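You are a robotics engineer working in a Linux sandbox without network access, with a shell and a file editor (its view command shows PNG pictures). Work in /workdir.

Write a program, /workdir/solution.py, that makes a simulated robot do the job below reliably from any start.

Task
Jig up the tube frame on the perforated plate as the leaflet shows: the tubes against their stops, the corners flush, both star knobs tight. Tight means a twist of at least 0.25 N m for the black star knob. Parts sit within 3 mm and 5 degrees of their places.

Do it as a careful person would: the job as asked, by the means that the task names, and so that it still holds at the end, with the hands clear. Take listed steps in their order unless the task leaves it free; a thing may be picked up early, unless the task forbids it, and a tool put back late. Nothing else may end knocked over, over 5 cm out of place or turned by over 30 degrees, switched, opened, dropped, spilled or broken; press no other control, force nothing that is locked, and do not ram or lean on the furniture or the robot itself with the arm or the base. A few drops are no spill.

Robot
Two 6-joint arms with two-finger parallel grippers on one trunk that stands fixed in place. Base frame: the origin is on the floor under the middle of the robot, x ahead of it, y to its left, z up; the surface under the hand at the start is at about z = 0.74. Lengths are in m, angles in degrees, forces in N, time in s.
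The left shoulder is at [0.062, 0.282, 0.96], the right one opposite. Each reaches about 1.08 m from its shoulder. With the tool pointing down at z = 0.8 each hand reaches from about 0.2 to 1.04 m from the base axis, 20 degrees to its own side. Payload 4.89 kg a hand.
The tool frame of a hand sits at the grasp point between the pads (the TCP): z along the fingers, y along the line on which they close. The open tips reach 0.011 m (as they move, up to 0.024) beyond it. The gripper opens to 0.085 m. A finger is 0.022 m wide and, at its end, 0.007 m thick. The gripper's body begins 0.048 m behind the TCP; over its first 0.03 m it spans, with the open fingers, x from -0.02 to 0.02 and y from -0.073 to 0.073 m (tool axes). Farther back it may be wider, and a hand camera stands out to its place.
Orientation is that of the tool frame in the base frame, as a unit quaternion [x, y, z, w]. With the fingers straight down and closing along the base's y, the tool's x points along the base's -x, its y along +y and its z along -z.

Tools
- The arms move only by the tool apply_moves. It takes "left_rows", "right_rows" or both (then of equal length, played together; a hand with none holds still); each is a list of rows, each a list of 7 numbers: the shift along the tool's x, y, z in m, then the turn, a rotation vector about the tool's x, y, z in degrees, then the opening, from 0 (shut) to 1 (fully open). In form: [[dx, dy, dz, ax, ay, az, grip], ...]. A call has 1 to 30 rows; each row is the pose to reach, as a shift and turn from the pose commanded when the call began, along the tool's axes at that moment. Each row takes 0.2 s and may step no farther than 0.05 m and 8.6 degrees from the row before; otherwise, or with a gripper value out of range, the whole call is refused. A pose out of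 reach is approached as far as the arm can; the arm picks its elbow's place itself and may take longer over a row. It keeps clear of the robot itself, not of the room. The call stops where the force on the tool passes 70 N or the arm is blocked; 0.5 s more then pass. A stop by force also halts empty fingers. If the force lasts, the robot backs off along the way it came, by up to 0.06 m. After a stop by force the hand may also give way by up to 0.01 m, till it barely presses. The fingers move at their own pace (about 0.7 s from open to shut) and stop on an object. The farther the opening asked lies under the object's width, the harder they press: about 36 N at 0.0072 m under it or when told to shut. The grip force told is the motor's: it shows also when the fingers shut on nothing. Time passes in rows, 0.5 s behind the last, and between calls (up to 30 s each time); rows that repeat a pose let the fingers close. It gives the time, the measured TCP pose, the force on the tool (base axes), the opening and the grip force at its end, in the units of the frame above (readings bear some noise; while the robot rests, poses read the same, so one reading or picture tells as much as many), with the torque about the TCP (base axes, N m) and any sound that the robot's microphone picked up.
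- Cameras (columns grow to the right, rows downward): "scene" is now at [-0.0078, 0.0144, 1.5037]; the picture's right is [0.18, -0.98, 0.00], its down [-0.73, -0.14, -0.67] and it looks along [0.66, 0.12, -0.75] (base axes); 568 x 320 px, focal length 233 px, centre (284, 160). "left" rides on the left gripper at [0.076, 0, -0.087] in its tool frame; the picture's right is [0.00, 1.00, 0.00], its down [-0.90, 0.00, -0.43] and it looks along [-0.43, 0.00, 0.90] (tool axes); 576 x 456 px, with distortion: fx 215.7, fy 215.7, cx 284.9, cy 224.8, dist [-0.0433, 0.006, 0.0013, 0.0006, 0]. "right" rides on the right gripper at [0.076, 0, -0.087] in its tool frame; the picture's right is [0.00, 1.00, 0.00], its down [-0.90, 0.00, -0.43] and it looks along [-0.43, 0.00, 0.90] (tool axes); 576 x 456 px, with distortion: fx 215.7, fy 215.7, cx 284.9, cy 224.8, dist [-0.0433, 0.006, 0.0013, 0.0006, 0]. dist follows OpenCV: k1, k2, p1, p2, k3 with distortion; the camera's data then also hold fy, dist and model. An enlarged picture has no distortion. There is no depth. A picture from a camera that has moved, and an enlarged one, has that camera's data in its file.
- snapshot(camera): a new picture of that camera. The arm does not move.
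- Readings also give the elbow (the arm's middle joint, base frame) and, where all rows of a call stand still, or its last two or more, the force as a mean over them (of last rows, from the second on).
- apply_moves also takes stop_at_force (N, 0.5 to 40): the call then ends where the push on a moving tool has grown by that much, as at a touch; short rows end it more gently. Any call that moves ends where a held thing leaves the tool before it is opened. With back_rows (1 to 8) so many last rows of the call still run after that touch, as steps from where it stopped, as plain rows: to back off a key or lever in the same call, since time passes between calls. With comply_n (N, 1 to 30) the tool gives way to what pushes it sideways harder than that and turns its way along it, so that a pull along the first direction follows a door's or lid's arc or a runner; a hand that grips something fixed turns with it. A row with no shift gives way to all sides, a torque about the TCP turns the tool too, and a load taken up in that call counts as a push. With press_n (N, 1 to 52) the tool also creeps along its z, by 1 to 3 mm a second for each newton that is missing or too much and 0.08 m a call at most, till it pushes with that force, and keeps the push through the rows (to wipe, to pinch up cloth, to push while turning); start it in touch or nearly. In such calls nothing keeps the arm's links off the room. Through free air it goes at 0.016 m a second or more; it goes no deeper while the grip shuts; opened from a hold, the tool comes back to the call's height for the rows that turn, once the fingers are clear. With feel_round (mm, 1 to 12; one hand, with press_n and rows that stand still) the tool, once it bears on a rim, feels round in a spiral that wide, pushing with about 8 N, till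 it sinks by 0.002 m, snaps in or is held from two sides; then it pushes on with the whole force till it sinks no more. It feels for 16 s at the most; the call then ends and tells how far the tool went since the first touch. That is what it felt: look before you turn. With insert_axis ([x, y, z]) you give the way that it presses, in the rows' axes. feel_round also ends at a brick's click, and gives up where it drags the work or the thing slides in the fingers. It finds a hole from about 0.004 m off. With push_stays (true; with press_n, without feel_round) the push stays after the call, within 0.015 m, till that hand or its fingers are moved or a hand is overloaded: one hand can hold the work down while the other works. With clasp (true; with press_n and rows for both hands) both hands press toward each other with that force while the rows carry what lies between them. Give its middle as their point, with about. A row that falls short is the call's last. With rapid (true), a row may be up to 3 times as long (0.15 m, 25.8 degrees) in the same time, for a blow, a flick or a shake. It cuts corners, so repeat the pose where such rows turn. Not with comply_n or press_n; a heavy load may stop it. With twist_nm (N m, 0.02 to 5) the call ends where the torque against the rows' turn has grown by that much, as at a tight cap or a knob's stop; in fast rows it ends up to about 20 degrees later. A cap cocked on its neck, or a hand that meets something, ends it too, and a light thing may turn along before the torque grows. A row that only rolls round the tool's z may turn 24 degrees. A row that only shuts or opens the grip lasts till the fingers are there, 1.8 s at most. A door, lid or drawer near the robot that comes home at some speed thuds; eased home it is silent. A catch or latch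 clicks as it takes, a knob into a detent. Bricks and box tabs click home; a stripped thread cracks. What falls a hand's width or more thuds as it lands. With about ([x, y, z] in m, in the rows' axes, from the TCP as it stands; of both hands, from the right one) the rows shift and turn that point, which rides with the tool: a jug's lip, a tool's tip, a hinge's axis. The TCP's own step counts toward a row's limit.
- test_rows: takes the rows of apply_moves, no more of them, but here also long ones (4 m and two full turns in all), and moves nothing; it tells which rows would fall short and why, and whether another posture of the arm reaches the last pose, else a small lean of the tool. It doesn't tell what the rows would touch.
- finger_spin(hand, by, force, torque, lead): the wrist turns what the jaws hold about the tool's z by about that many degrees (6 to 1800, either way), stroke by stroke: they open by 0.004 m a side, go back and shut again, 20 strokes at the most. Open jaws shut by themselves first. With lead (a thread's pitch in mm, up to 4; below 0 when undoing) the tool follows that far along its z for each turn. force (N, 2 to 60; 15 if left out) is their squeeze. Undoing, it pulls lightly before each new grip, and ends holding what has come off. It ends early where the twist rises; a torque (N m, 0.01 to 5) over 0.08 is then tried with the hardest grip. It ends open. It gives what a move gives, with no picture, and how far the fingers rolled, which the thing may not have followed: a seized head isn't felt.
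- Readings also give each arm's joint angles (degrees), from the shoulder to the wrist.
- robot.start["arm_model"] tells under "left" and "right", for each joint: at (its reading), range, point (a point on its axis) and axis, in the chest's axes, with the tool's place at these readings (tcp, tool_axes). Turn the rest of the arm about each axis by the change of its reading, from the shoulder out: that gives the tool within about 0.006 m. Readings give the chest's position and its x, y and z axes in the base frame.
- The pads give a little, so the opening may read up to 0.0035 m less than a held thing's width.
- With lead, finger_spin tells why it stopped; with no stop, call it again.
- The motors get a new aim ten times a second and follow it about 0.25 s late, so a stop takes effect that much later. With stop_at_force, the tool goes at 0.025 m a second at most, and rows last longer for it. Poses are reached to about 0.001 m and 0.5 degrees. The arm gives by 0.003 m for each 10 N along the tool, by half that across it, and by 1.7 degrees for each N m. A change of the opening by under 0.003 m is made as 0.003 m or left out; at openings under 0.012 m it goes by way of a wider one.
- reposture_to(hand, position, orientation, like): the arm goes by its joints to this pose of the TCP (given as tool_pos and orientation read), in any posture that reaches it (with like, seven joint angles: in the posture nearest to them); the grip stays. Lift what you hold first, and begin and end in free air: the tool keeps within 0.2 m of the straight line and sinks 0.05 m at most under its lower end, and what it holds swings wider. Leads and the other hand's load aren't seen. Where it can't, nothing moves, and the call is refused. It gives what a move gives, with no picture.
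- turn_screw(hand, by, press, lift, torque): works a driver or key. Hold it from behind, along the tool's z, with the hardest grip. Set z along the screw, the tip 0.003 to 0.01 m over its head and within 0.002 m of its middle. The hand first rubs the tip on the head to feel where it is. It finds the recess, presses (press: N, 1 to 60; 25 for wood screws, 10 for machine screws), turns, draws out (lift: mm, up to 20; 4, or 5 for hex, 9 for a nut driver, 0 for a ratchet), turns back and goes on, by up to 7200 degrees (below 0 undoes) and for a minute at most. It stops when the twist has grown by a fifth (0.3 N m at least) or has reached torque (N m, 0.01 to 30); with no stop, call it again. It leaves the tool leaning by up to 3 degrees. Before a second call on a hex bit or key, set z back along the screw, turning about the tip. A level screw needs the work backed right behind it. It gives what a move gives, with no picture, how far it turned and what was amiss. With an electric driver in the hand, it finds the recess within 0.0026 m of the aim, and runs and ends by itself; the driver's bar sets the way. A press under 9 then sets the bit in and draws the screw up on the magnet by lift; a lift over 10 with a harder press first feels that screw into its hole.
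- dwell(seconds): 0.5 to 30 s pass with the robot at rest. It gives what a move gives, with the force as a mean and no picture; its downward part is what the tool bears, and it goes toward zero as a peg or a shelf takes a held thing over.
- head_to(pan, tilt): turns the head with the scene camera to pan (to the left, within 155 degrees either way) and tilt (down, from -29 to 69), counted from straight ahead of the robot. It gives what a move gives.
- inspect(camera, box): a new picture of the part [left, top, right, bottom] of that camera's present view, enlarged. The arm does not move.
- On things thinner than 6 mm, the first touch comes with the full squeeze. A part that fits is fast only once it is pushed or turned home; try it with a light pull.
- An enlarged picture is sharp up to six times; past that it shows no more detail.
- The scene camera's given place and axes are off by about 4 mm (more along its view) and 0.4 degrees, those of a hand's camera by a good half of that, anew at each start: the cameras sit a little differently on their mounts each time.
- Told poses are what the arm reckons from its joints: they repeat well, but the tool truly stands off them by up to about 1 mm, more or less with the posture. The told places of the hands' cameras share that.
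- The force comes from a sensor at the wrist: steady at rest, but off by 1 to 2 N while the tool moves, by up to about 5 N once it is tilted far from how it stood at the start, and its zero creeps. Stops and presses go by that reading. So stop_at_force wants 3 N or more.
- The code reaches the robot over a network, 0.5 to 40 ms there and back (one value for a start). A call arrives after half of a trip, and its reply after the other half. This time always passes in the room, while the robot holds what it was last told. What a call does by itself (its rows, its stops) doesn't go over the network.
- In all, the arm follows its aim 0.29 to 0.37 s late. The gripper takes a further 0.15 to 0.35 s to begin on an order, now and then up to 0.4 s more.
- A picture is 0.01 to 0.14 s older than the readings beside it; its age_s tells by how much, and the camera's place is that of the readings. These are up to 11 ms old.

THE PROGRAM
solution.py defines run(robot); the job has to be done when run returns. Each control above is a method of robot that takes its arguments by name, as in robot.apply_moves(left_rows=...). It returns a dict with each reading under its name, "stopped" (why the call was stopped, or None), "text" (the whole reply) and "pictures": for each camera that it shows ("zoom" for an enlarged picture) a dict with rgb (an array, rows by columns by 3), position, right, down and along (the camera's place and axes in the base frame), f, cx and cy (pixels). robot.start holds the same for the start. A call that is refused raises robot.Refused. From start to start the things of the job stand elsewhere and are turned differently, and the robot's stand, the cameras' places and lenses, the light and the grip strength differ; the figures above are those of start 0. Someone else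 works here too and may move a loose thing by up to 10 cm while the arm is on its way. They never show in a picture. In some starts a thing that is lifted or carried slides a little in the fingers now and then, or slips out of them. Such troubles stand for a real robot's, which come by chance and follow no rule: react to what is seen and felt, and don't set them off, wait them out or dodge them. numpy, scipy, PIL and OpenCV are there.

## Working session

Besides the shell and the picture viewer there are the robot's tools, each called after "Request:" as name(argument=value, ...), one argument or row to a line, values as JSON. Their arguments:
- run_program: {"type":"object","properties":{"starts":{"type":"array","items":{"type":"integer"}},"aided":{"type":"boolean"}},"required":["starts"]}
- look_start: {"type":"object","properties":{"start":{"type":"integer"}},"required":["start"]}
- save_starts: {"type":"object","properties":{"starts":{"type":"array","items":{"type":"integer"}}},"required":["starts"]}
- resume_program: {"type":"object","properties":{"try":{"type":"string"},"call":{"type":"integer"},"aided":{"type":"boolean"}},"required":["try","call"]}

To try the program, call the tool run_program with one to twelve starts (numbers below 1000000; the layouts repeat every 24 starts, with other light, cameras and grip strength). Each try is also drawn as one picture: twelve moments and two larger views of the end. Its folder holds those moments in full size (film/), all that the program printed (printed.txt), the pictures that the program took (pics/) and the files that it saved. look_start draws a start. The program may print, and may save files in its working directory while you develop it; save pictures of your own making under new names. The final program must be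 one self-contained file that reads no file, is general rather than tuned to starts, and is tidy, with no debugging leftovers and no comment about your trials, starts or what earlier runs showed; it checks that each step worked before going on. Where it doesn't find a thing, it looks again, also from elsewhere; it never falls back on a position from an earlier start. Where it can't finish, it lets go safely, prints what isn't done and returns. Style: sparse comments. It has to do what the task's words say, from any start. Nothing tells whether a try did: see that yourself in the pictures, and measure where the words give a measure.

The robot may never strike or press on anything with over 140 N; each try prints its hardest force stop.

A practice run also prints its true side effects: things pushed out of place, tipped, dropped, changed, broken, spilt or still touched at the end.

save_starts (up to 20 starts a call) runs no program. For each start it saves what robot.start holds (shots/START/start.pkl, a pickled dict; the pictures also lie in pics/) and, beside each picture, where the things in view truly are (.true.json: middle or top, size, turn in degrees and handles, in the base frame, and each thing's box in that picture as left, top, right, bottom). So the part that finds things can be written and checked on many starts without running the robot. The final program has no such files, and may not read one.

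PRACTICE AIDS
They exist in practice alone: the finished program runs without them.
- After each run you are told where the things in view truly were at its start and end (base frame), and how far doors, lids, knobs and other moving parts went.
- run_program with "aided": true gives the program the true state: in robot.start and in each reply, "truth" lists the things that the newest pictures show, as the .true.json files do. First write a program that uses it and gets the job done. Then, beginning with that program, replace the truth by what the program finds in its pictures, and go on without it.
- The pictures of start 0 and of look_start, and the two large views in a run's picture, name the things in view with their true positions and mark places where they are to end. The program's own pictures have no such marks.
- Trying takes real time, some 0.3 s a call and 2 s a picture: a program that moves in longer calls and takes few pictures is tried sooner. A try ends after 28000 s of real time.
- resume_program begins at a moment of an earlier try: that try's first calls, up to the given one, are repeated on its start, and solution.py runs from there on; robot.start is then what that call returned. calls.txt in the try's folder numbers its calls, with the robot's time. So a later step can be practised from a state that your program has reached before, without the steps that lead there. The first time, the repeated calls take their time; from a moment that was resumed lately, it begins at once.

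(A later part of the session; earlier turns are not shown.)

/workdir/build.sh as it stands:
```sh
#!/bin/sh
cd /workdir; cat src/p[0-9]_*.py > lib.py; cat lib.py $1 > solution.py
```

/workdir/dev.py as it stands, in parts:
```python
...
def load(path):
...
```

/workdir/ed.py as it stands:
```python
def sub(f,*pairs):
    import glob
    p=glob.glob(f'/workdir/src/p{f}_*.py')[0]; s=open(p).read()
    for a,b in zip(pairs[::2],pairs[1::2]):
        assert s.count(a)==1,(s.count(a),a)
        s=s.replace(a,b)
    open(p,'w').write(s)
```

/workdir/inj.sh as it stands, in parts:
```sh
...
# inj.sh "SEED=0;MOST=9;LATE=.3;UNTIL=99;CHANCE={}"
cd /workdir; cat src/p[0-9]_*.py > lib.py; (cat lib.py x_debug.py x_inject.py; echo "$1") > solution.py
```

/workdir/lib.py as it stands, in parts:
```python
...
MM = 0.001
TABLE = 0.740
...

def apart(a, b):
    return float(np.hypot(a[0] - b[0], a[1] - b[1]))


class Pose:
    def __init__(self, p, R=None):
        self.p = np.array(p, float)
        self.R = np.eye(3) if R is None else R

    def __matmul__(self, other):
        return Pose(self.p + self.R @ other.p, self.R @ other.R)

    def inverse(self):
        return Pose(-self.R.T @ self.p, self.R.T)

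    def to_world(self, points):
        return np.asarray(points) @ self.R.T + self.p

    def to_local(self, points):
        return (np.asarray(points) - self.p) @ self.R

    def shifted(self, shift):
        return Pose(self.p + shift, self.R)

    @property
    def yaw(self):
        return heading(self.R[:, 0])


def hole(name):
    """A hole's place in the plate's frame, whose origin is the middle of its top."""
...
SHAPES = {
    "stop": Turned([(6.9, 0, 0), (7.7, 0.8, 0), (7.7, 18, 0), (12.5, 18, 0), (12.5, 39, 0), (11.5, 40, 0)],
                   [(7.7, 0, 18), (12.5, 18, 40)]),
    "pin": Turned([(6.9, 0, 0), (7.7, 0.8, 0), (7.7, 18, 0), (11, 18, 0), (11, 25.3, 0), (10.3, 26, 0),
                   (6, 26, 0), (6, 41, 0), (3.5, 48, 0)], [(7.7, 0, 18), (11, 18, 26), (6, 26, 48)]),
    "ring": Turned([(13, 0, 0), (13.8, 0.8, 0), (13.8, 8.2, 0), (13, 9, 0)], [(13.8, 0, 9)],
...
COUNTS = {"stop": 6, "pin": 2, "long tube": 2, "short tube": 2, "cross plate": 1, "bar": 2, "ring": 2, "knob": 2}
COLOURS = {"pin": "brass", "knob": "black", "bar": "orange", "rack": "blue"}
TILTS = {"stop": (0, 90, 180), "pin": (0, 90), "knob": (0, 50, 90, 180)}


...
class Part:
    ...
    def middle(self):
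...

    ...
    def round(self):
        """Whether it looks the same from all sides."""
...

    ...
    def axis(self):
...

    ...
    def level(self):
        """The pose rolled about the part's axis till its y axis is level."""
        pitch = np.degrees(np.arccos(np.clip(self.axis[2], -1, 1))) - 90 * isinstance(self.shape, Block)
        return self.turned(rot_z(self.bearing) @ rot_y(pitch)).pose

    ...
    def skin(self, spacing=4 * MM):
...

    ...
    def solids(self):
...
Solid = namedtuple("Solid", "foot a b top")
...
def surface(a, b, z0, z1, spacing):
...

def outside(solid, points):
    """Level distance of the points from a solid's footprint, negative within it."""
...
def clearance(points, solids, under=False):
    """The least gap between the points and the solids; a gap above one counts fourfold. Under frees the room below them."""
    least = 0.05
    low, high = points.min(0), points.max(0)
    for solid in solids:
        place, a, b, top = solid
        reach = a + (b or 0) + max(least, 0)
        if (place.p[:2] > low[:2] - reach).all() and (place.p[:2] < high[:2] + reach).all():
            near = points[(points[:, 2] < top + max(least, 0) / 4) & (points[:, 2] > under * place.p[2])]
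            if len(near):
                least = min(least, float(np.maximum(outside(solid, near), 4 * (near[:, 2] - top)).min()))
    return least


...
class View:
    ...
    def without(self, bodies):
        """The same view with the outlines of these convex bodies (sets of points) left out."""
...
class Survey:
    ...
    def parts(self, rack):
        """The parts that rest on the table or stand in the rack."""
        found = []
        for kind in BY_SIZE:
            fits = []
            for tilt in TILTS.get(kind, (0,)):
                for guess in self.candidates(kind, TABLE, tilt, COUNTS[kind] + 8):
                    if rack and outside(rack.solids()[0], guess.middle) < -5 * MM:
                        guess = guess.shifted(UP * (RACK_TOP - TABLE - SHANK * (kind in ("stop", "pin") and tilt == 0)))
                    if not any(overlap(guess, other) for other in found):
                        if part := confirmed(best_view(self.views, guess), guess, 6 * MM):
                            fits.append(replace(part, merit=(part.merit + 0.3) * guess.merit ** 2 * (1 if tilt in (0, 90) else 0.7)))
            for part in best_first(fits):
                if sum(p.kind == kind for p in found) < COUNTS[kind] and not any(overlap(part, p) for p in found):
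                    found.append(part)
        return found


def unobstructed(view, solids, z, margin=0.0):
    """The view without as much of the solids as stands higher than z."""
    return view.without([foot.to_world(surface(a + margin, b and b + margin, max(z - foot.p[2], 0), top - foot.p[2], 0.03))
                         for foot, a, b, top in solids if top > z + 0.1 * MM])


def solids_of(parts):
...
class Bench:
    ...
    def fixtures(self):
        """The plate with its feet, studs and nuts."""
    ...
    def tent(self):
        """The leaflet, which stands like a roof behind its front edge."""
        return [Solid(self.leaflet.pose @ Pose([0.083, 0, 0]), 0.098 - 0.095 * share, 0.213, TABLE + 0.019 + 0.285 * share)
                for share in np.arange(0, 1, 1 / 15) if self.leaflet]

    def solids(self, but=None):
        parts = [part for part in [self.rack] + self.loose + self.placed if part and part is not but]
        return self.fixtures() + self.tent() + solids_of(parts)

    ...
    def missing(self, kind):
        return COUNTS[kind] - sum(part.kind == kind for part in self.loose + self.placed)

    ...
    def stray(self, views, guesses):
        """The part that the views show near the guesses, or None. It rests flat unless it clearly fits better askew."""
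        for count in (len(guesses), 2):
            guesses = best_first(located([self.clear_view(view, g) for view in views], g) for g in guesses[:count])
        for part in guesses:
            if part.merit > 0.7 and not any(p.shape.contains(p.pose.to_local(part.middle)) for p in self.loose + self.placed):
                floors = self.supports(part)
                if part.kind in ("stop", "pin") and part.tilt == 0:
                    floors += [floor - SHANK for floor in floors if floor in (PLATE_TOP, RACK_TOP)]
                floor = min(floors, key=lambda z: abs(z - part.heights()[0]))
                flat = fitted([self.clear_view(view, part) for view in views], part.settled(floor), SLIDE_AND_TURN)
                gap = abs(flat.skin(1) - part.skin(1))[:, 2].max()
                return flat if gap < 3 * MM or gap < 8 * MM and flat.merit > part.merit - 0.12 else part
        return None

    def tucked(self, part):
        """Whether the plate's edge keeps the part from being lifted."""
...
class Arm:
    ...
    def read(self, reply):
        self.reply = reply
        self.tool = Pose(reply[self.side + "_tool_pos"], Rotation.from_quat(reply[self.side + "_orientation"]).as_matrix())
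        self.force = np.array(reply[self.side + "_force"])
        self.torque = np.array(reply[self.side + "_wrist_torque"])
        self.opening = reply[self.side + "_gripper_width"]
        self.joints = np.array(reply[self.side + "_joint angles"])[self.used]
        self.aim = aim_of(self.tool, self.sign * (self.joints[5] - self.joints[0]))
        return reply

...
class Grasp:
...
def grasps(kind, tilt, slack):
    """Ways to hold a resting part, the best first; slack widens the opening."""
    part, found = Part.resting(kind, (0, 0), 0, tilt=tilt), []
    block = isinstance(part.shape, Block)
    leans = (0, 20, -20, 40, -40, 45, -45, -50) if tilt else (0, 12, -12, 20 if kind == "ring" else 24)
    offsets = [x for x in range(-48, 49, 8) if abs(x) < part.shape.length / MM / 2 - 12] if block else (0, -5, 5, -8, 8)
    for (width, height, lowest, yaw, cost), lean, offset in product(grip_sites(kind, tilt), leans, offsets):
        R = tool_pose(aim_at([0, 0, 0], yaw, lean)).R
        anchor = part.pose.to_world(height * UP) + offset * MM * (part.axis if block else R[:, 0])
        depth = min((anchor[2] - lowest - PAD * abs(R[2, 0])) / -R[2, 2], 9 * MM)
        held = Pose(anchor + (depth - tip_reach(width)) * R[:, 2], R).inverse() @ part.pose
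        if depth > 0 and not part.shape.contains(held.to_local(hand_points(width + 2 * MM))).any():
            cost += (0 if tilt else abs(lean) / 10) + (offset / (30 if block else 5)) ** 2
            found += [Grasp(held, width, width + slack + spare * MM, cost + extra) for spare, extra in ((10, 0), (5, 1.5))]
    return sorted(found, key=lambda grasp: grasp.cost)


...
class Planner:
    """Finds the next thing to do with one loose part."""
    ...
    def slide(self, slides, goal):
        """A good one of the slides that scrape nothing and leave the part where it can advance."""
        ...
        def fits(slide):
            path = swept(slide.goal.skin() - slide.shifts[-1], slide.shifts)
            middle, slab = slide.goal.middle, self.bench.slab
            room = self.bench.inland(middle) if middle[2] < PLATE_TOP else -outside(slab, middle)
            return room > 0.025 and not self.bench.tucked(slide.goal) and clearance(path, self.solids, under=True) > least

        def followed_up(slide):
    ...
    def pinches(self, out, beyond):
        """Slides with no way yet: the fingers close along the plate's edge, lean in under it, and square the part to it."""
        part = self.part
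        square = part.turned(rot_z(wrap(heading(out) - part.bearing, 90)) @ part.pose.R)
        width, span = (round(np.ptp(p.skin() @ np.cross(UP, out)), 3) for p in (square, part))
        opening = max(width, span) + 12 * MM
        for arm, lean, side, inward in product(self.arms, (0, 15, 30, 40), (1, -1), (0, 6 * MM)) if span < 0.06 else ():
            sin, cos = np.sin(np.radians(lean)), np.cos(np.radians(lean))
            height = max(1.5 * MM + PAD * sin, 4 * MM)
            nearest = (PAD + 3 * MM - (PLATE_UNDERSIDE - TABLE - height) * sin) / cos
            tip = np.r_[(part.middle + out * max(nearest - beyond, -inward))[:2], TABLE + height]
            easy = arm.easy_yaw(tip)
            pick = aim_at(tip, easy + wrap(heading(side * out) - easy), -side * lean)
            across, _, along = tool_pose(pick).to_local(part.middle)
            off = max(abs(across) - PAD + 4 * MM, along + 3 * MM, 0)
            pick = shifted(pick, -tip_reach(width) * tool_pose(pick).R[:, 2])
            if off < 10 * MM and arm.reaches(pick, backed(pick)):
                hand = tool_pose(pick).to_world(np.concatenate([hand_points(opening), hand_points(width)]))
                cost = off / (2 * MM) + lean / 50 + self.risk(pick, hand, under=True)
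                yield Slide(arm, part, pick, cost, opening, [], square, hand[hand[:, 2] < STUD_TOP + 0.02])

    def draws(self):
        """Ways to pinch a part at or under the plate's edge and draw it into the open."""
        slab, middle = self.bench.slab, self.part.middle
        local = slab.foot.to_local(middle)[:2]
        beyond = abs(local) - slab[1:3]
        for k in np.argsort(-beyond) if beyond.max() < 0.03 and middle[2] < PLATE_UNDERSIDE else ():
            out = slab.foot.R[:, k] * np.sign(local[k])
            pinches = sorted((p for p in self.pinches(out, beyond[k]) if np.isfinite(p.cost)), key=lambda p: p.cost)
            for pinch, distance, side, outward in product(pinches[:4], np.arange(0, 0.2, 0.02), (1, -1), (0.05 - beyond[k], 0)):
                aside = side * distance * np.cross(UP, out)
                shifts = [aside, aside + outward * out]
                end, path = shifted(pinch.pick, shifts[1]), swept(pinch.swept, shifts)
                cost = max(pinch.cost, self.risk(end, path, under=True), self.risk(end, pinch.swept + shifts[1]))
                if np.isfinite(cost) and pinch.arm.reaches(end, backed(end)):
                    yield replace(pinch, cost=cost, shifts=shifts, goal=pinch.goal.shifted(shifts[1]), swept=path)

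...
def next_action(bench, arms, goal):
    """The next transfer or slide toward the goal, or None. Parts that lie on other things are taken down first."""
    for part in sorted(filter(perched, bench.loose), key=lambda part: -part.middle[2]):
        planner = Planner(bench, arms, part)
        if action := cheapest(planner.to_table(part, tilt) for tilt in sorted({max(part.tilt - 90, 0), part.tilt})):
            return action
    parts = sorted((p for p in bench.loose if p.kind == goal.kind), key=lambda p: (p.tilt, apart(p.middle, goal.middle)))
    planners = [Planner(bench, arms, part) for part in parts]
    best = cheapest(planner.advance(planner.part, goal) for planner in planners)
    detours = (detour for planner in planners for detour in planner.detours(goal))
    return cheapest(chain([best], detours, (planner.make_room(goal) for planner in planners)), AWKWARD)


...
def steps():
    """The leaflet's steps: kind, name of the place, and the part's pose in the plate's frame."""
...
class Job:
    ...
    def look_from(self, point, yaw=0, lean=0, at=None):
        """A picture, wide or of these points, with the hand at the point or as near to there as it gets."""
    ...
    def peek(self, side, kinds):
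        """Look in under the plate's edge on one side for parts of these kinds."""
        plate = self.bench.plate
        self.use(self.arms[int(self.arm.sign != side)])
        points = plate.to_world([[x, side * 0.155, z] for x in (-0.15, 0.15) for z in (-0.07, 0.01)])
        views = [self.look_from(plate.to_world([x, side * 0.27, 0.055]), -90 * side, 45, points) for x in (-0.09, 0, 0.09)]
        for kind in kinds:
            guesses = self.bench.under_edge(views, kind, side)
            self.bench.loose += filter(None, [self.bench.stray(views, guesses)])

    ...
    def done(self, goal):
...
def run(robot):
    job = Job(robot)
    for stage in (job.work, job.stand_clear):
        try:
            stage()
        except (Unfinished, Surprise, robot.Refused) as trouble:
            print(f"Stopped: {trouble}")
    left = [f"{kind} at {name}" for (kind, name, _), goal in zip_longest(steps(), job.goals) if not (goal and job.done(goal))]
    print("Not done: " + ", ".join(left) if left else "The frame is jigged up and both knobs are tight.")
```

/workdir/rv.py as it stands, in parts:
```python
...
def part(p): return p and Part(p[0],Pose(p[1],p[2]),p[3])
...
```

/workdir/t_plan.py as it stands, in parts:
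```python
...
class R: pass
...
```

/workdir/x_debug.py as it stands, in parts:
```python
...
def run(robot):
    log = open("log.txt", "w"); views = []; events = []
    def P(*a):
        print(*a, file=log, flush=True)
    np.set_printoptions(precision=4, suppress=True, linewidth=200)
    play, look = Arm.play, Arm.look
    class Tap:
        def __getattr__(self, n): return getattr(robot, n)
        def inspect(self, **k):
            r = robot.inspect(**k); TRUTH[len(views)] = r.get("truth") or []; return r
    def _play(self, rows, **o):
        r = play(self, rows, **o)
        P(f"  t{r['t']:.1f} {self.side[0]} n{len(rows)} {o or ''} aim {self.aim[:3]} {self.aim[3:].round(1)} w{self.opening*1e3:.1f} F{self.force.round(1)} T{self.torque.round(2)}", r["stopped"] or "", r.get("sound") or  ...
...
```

```bash
cd /workdir && sed -i 's/TILTS\.get(\([a-z.]*\), (0,))/TILTS[\1]/g; s/COLOURS\.get(\([a-z.]*\), "metal")/COLOURS[\1]/g; s/COLOURS\.get(\([a-z.]*\))/COLOURS[\1]/g' src/*.py && python - <<'E'
from ed import sub
sub(1,'''COLOURS = {"pin": "brass", "knob": "black", "bar": "orange", "rack": "blue"}
TILTS = {"stop": (0, 90, 180), "pin": (0, 90), "knob": (0, 50, 90, 180)}
''','''COLOURS = dict.fromkeys(SHAPES, "metal") | {"pin": "brass", "knob": "black", "bar": "orange", "rack": "blue"}
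TILTS = dict.fromkeys(SHAPES, (0,)) | {"stop": (0, 90, 180), "pin": (0, 90), "knob": (0, 50, 90, 180)}
''',
'''    @property
    def tilt(self):
        """The nearest of the tilts at which the part can rest."""
        return max(TILTS[self.kind], key=lambda tilt: np.cos(np.radians(tilt) - np.arccos(self.pose.R[2, 2].clip(-1, 1))))
''','''    @property
    def tilt(self):
        """The nearest of the tilts at which the part can rest."""
        angle = from_vertical(self.pose.R[:, 2])
        return min(TILTS[self.kind], key=lambda tilt: abs(tilt - angle))
''',
'''        pitch = np.degrees(np.arccos(np.clip(self.axis[2], -1, 1))) - 90 * isinstance(self.shape, Block)
''','''        pitch = from_vertical(self.axis) - 90 * isinstance(self.shape, Block)
''',
'''def apart(a, b):''','''def from_vertical(v):
    return float(np.degrees(np.arccos(np.clip(v[2], -1, 1))))


def apart(a, b):''',
'''    """The least gap between the points and the solids; a gap above one counts fourfold. Under frees the room below them."""
''','''    """The least gap to the solids, a gap above one counting fourfold. With under, the room below them is free."""
''')
sub(3,'''                            fits.append(replace(part, merit=(part.merit + 0.3) * guess.merit ** 2 * (1 if tilt in (0, 90) else 0.7)))
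''','''                            likelihood = 1 if tilt in (0, 90) else 0.7
                            fits.append(replace(part, merit=(part.merit + 0.3) * guess.merit ** 2 * likelihood))
''',
'''    return view.without([foot.to_world(surface(a + margin, b and b + margin, max(z - foot.p[2], 0), top - foot.p[2], 0.03))
                         for foot, a, b, top in solids if top > z + 0.1 * MM])
''','''    bodies = [foot.to_world(surface(a + margin, b and b + margin, max(z - foot.p[2], 0), top - foot.p[2], 0.03))
              for foot, a, b, top in solids if top > z + 0.1 * MM]
    return view.without(bodies)
''',
'''        return [Solid(self.leaflet.pose @ Pose([0.083, 0, 0]), 0.098 - 0.095 * share, 0.213, TABLE + 0.019 + 0.285 * share)
                for share in np.arange(0, 1, 1 / 15) if self.leaflet]
''','''        if self.leaflet is None:
            return []
        foot, shares = self.leaflet.pose @ Pose([0.083, 0, 0]), np.arange(0, 1, 1 / 15)
        return [Solid(foot, 0.098 - 0.095 * share, 0.213, TABLE + 0.019 + 0.285 * share) for share in shares]
''',
'''        parts = [part for part in [self.rack] + self.loose + self.placed if part and part is not but]
''','''        parts = [part for part in [self.rack] + self.known if part and part is not but]
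''',
'''sum(part.kind == kind for part in self.loose + self.placed)''','''sum(part.kind == kind for part in self.known)''',
'''        alike = solids_of(p for p in self.loose + self.placed if COLOURS[p.kind] == COLOURS[kind])''','''        alike = solids_of(part for part in self.known if part.colour == COLOURS[kind])''',
'''for p in self.loose + self.placed):''','''for p in self.known):''',
'''    @property
    def slab(self):''','''    @property
    def known(self):
        return self.loose + self.placed

    @property
    def slab(self):''')
sub(4,'''        self.reply = reply
        self.tool = Pose(reply[self.side + "_tool_pos"], Rotation.from_quat(reply[self.side + "_orientation"]).as_matrix())
        self.force = np.array(reply[self.side + "_force"])
''','''        orientation = Rotation.from_quat(reply[self.side + "_orientation"])
        self.tool = Pose(reply[self.side + "_tool_pos"], orientation.as_matrix())
''')
sub(5,'''            found += [Grasp(held, width, width + slack + spare * MM, cost + extra) for spare, extra in ((10, 0), (5, 1.5))]
''','''            for spare, extra in ((10 * MM, 0), (5 * MM, 1.5)):
                found.append(Grasp(held, width, width + slack + spare, cost + extra))
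''',
'''            return room > 0.025 and not self.bench.tucked(slide.goal) and clearance(path, self.solids, under=True) > least
''','''            free = room > 0.025 and not self.bench.tucked(slide.goal)
            return free and clearance(path, self.solids, under=True) > least
''',
'''        """Slides with no way yet: the fingers close along the plate's edge, lean in under it, and square the part to it."""
''','''        """Slides with no way yet: the fingers lean in under the plate's edge, close along it and square the part."""
''',
'''            for pinch, distance, side, outward in product(pinches[:4], np.arange(0, 0.2, 0.02), (1, -1), (0.05 - beyond[k], 0)):
''','''            ways = product(pinches[:4], np.arange(0, 0.2, 0.02), (1, -1), (0.05 - beyond[k], 0))
            for pinch, distance, side, outward in ways:
''',
'''    parts = sorted((p for p in bench.loose if p.kind == goal.kind), key=lambda p: (p.tilt, apart(p.middle, goal.middle)))
    planners = [Planner(bench, arms, part) for part in parts]
''','''    parts = sorted(bench.loose, key=lambda part: (part.tilt, apart(part.middle, goal.middle)))
    planners = [Planner(bench, arms, part) for part in parts if part.kind == goal.kind]
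''')
sub(6,'''        views = [self.look_from(plate.to_world([x, side * 0.27, 0.055]), -90 * side, 45, points) for x in (-0.09, 0, 0.09)]
''','''        stations = plate.to_world([[x, side * 0.27, 0.055] for x in (-0.09, 0, 0.09)])
        views = [self.look_from(station, -90 * side, 45, points) for station in stations]
''',
'''    left = [f"{kind} at {name}" for (kind, name, _), goal in zip_longest(steps(), job.goals) if not (goal and job.done(goal))]
''','''    left = [f"{kind} at {name}" for (kind, name, _), goal in zip_longest(steps(), job.goals)
            if not (goal and job.done(goal))]
''')
s=open('x_debug.py').read()
s=s.replace('''    play, look = Arm.play, Arm.look
''','''    play, look, read = Arm.play, Arm.look, Arm.read
    def _read(self, reply):
        self.reply = reply; self.force = np.array(reply[self.side + "_force"]); return read(self, reply)
    Arm.read = _read
''')
open('x_debug.py','w').write(s)
E
awk 'length>120{print FILENAME":"FNR": "$0}' src/*.py; sh build.sh; cat t_plan.py; timeout 550 python t_plan.py 0 1 2 3 4 5 6 7 8 9 10 11 | cut -c1-260
```

```text
from ds import *
import time,sys
class R: pass
def arms_of(s):
    r=R();r.start=pickle.load(open(f'shots/{s}/start.pkl','rb')); return [Arm(r,'left'),Arm(r,'right')]
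def play(B,arms,goal,row,quiet=True):
    for k in range(8):
        t=time.time();a=next_action(B,arms,goal);t=time.time()-t
        if a is None: row.append(f'{goal.kind}:NONE({t:.0f}s)');return False
        if arms[0] is not a.arm: arms.reverse()
        B.loose.remove(a.part)
        if isinstance(a,Slide): row.append(f'{"DRAW" if a.opening else "DRAG"} {a.part.kind} {a.arm.side[0]} {a.pick[3:].round()} {(a.shifts[-1][:2]*1e3).round()} c{a.cost:.1f} {t:.0f}s;');B.loose.append(a.goal);continue
        if a.cost>3.5 or a.goal is not goal or t>4: row.append(f'{a.part.kind}{a.part.tilt or ""}{"" if a.goal is goal else " VIA"} {a.arm.side[0]} c{a.cost:.1f} {a.pick[3:].round()}>{a.place[3:].round()} {t:.0f}s;')
        if a.goal is goal: B.placed.append(goal);return True
        B.loose.append(a.goal)
    row.append('LOOP'); return False
if __name__=="__main__":
  for s in map(int,sys.argv[1:]):
    arms=arms_of(s); B=pickle.load(open(f'v/bench{s}.pkl','rb'));row=[];T=time.time()
    for kind,_,pose in steps(): play(B,arms,Part(kind,B.plate@pose),row)
    print(s,f'{time.time()-T:.0f}s',*row)
0 2s
1 24s DRAW stop l [-90.  15.] [140.   1.] c10.0 13s; stop l c6.6 [-90.  24.]>[-30.  24.] 4s; pin r c4.6 [ 0. 12.]>[15. 12.] 1s;
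2 3s DRAG long tube r [98.  0.] [  4. -25.] c2.4 0s; bar l c5.5 [9. 0.]>[1. 0.] 0s; DRAW knob l [ 91. -15.] [-0. 34.] c1.2 0s;
3 3s DRAG long tube r [-80.   0.] [  5. -25.] c2.4 0s;
4 3s stop90 VIA l c4.5 [-178.   -0.]>[0. 0.] 2s; stop90 VIA l c0.0 [  0. -45.]>[14. 45.] 0s; DRAG long tube r [79.  0.] [ -5. -25.] c2.4 0s;
5 6s long tube l c7.3 [ 1. 24.]>[-89.  24.] 1s; DRAG long tube l [-91.   0.] [ -0. -25.] c2.7 1s;
6 3s long tube l c7.3 [8. 0.]>[-90.   0.] 1s;
7 2s long tube r c4.0 [10. 12.]>[90. 12.] 1s;
8 5s stop90 VIA l c0.1 [27. 45.]>[ 23. -45.] 0s; long tube r c4.2 [-1. 24.]>[90. 24.] 1s; DRAG long tube r [-78.   0.] [  5. -24.] c2.4 0s;
9 8s DRAG long tube r [99.  0.] [  4. -25.] c2.4 0s;
10 3s stop90 VIA l c4.5 [ 1. -0.]>[180.   0.] 1s; stop90 VIA l c0.0 [ -0. -45.]>[22. 45.] 0s;
11 3s long tube r c6.8 [ 8. 12.]>[90. 12.] 1s; DRAW knob l [90.  0.] [-0. 28.] c1.1 0s;
```

```bash
cd /workdir && python - <<'E'
from ds import *
from collections import defaultdict
D=defaultdict(list)
for s in range(12):
    B=pickle.load(open(f'v/bench{s}.pkl','rb'))
    for p in B.loose:
        if outside(B.rack.solids()[0],p.middle)<-.005: continue
        sk=p.skin()
        gp=min(outside(x,sk).min() for x in B.fixtures()); gr=outside(B.rack.solids()[0],sk).min()
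        go=min(outside(x,sk).min() for q in B.loose if q is not p for x in q.solids())
        gt=min(outside(x,sk).min() for x in B.tent())
        D[p.kind].append([*(p.middle[:2]-B.plate.p[:2])*1e3,p.bearing,p.tilt,gp*1e3,gr*1e3,go*1e3,gt*1e3])
    print(s,B.plate.p[:2].round(3),end='; ')
print()
for k,a in D.items():
    a=np.array(a); print(k,len(a),'x',a[:,0].min().round(),a[:,0].max().round(),'y',a[:,1].min().round(),a[:,1].max().round(),'gap plate',np.sort(a[:,4])[:4].round(),'rack',np.sort(a[:,5])[:3].round(),'other',np.sort(a[:,6])[:4].round(),'tent',np.sort(a[:,7])[:3].round())
print(np.array(D['long tube'])[:,:3].round().tolist())
for k in ('stop','pin','knob','ring'): print(k,np.array(D[k])[:,:2].round().astype(int).tolist())
E
```

```text
0 [0.695 0.1  ]; 1 [ 0.795 -0.05 ]; 2 [ 0.695 -0.   ]; 3 [ 0.745 -0.05 ]; 4 [ 0.594 -0.001]; 5 [0.795 0.1  ]; 6 [0.745 0.1  ]; 7 [0.645 0.001]; 8 [0.796 0.001]; 9 [0.695 0.051]; 10 [ 0.695 -0.001]; 11 [0.695 0.   ]; 
long tube 24 x -49.0 89.0 y -315.0 -201.0 gap plate [-7. -7. -3. -2.] rack [373. 378. 380.] other [20. 21. 21. 21.] tent [20. 43. 48.]
cross plate 12 x -161.0 60.0 y -552.0 -384.0 gap plate [166. 179. 205. 232.] rack [549. 561. 586.] other [24. 29. 30. 37.] tent [183. 205. 251.]
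bar 24 x -102.0 178.0 y 335.0 563.0 gap plate [135. 145. 148. 154.] rack [ 6. 18. 21.] other [18. 18. 20. 21.] tent [177. 179. 232.]
short tube 24 x -120.0 255.0 y -444.0 -294.0 gap plate [125. 135. 138. 142.] rack [494. 506. 517.] other [20. 21. 21. 22.] tent [34. 44. 81.]
knob 24 x 72.0 276.0 y 192.0 372.0 gap plate [-6.  0.  3.  9.] rack [ 3. 12. 27.] other [30. 36. 42. 44.] tent [34. 53. 58.]
ring 24 x -173.0 295.0 y 197.0 547.0 gap plate [ 39.  80. 119. 149.] rack [14. 23. 33.] other [26. 31. 32. 40.] tent [ 65. 104. 137.]
pin 24 x -180.0 224.0 y -84.0 514.0 gap plate [4. 5. 9. 9.] rack [ 0.  1. 22.] other [30. 32. 34. 36.] tent [42. 47. 58.]
stop 20 x -197.0 97.0 y 49.0 379.0 gap plate [-1.  1.  2.  6.] rack [2. 4. 5.] other [25. 33. 33. 34.] tent [107. 186. 216.]
[[-31.0, -296.0, 0.0], [-17.0, -215.0, -11.0], [-29.0, -284.0, 1.0], [-33.0, -223.0, 4.0], [12.0, -277.0, 1.0], [-8.0, -204.0, 8.0], [-49.0, -315.0, 12.0], [-33.0, -206.0, 10.0], [-39.0, -203.0, -11.0], [-19.0, -279.0, 2.0], [-43.0, -203.0, -1.0], [87.0, -264.0, 1.0], [43.0, -287.0, -7.0], [24.0, -202.0, 8.0], [32.0, -206.0, 10.0], [-22.0, -289.0, -9.0], [-32.0, -207.0, 12.0], [89.0, -298.0, -1.0], [5.0, -201.0, 9.0], [67.0, -279.0, 2.0], [18.0, -294.0, -2.0], [8.0, -216.0, -2.0], [25.0, -202.0, 8.0], [-41.0, -293.0, -3.0]]
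stop [[-164, 77], [5, 186], [-165, 199], [-4, 379], [68, 302], [-176, 305], [-197, 213], [-171, 367], [97, 290], [-165, 297], [-83, 189], [30, 322], [-171, 49], [-173, 228], [-176, 98], [-71, 188], [-182, 245], [10, 194], [-186, 288], [-167, 241]]
pin [[155, 424], [-180, 259], [214, 193], [141, -3], [58, 514], [156, -34], [-141, -48], [-167, 155], [-73, 512], [194, 271], [-143, 495], [224, 289], [-153, -84], [49, 195], [-156, -83], [-146, 173], [132, 410], [59, 226], [-87, 485], [38, 381], [-166, -41], [-158, 429], [-148, 75], [-174, 408]]
knob [[167, 296], [72, 215], [139, 235], [213, 321], [144, 368], [111, 192], [276, 288], [82, 233], [97, 209], [98, 333], [124, 201], [223, 351], [105, 328], [167, 243], [72, 345], [110, 239], [186, 287], [133, 205], [123, 207], [193, 304], [194, 228], [106, 210], [97, 198], [99, 372]]
ring [[85, 307], [-160, 512], [180, 449], [-173, 197], [-122, 486], [52, 402], [152, 265], [-115, 350], [-4, 528], [181, 378], [40, 485], [-61, 502], [29, 438], [129, 438], [223, 311], [203, 499], [183, 512], [-121, 517], [139, 401], [-23, 519], [88, 337], [-38, 429], [-119, 547], [295, 241]]
```

```bash
cd /workdir; ls; cat build.sh; wc -l src/*.py solution.py
```

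```text
build.sh
dd.py
dev.py
ds.py
ed.py
inj.sh
kn.py
lg.py
lib.py
lib0.py
mont.py
pics
runs
rv.py
shots
slips.py
solution.py
src
src_021
src_023
src_024
src_026
start0
t1.py
t2.py
t3.py
t4.py
t5.py
t6.py
t7.py
t8.py
t_chk.py
t_conf.py
t_find.py
t_held.py
t_held2.py
t_mc.py
t_plan.py
t_st.py
t_sus.py
t_x.py
v
x_debug.py
x_drop.py
x_inject.py
x_probe.py
x_survey.py
x_t.py
#!/bin/sh
cd /workdir; cat src/p[0-9]_*.py > lib.py; cat lib.py $1 > solution.py
   370 src/p1_geometry.py
   252 src/p2_camera.py
   312 src/p3_finding.py
   156 src/p4_arm.py
   300 src/p5_planner.py
   503 src/p6_job.py
  1893 solution.py
  3786 total
```

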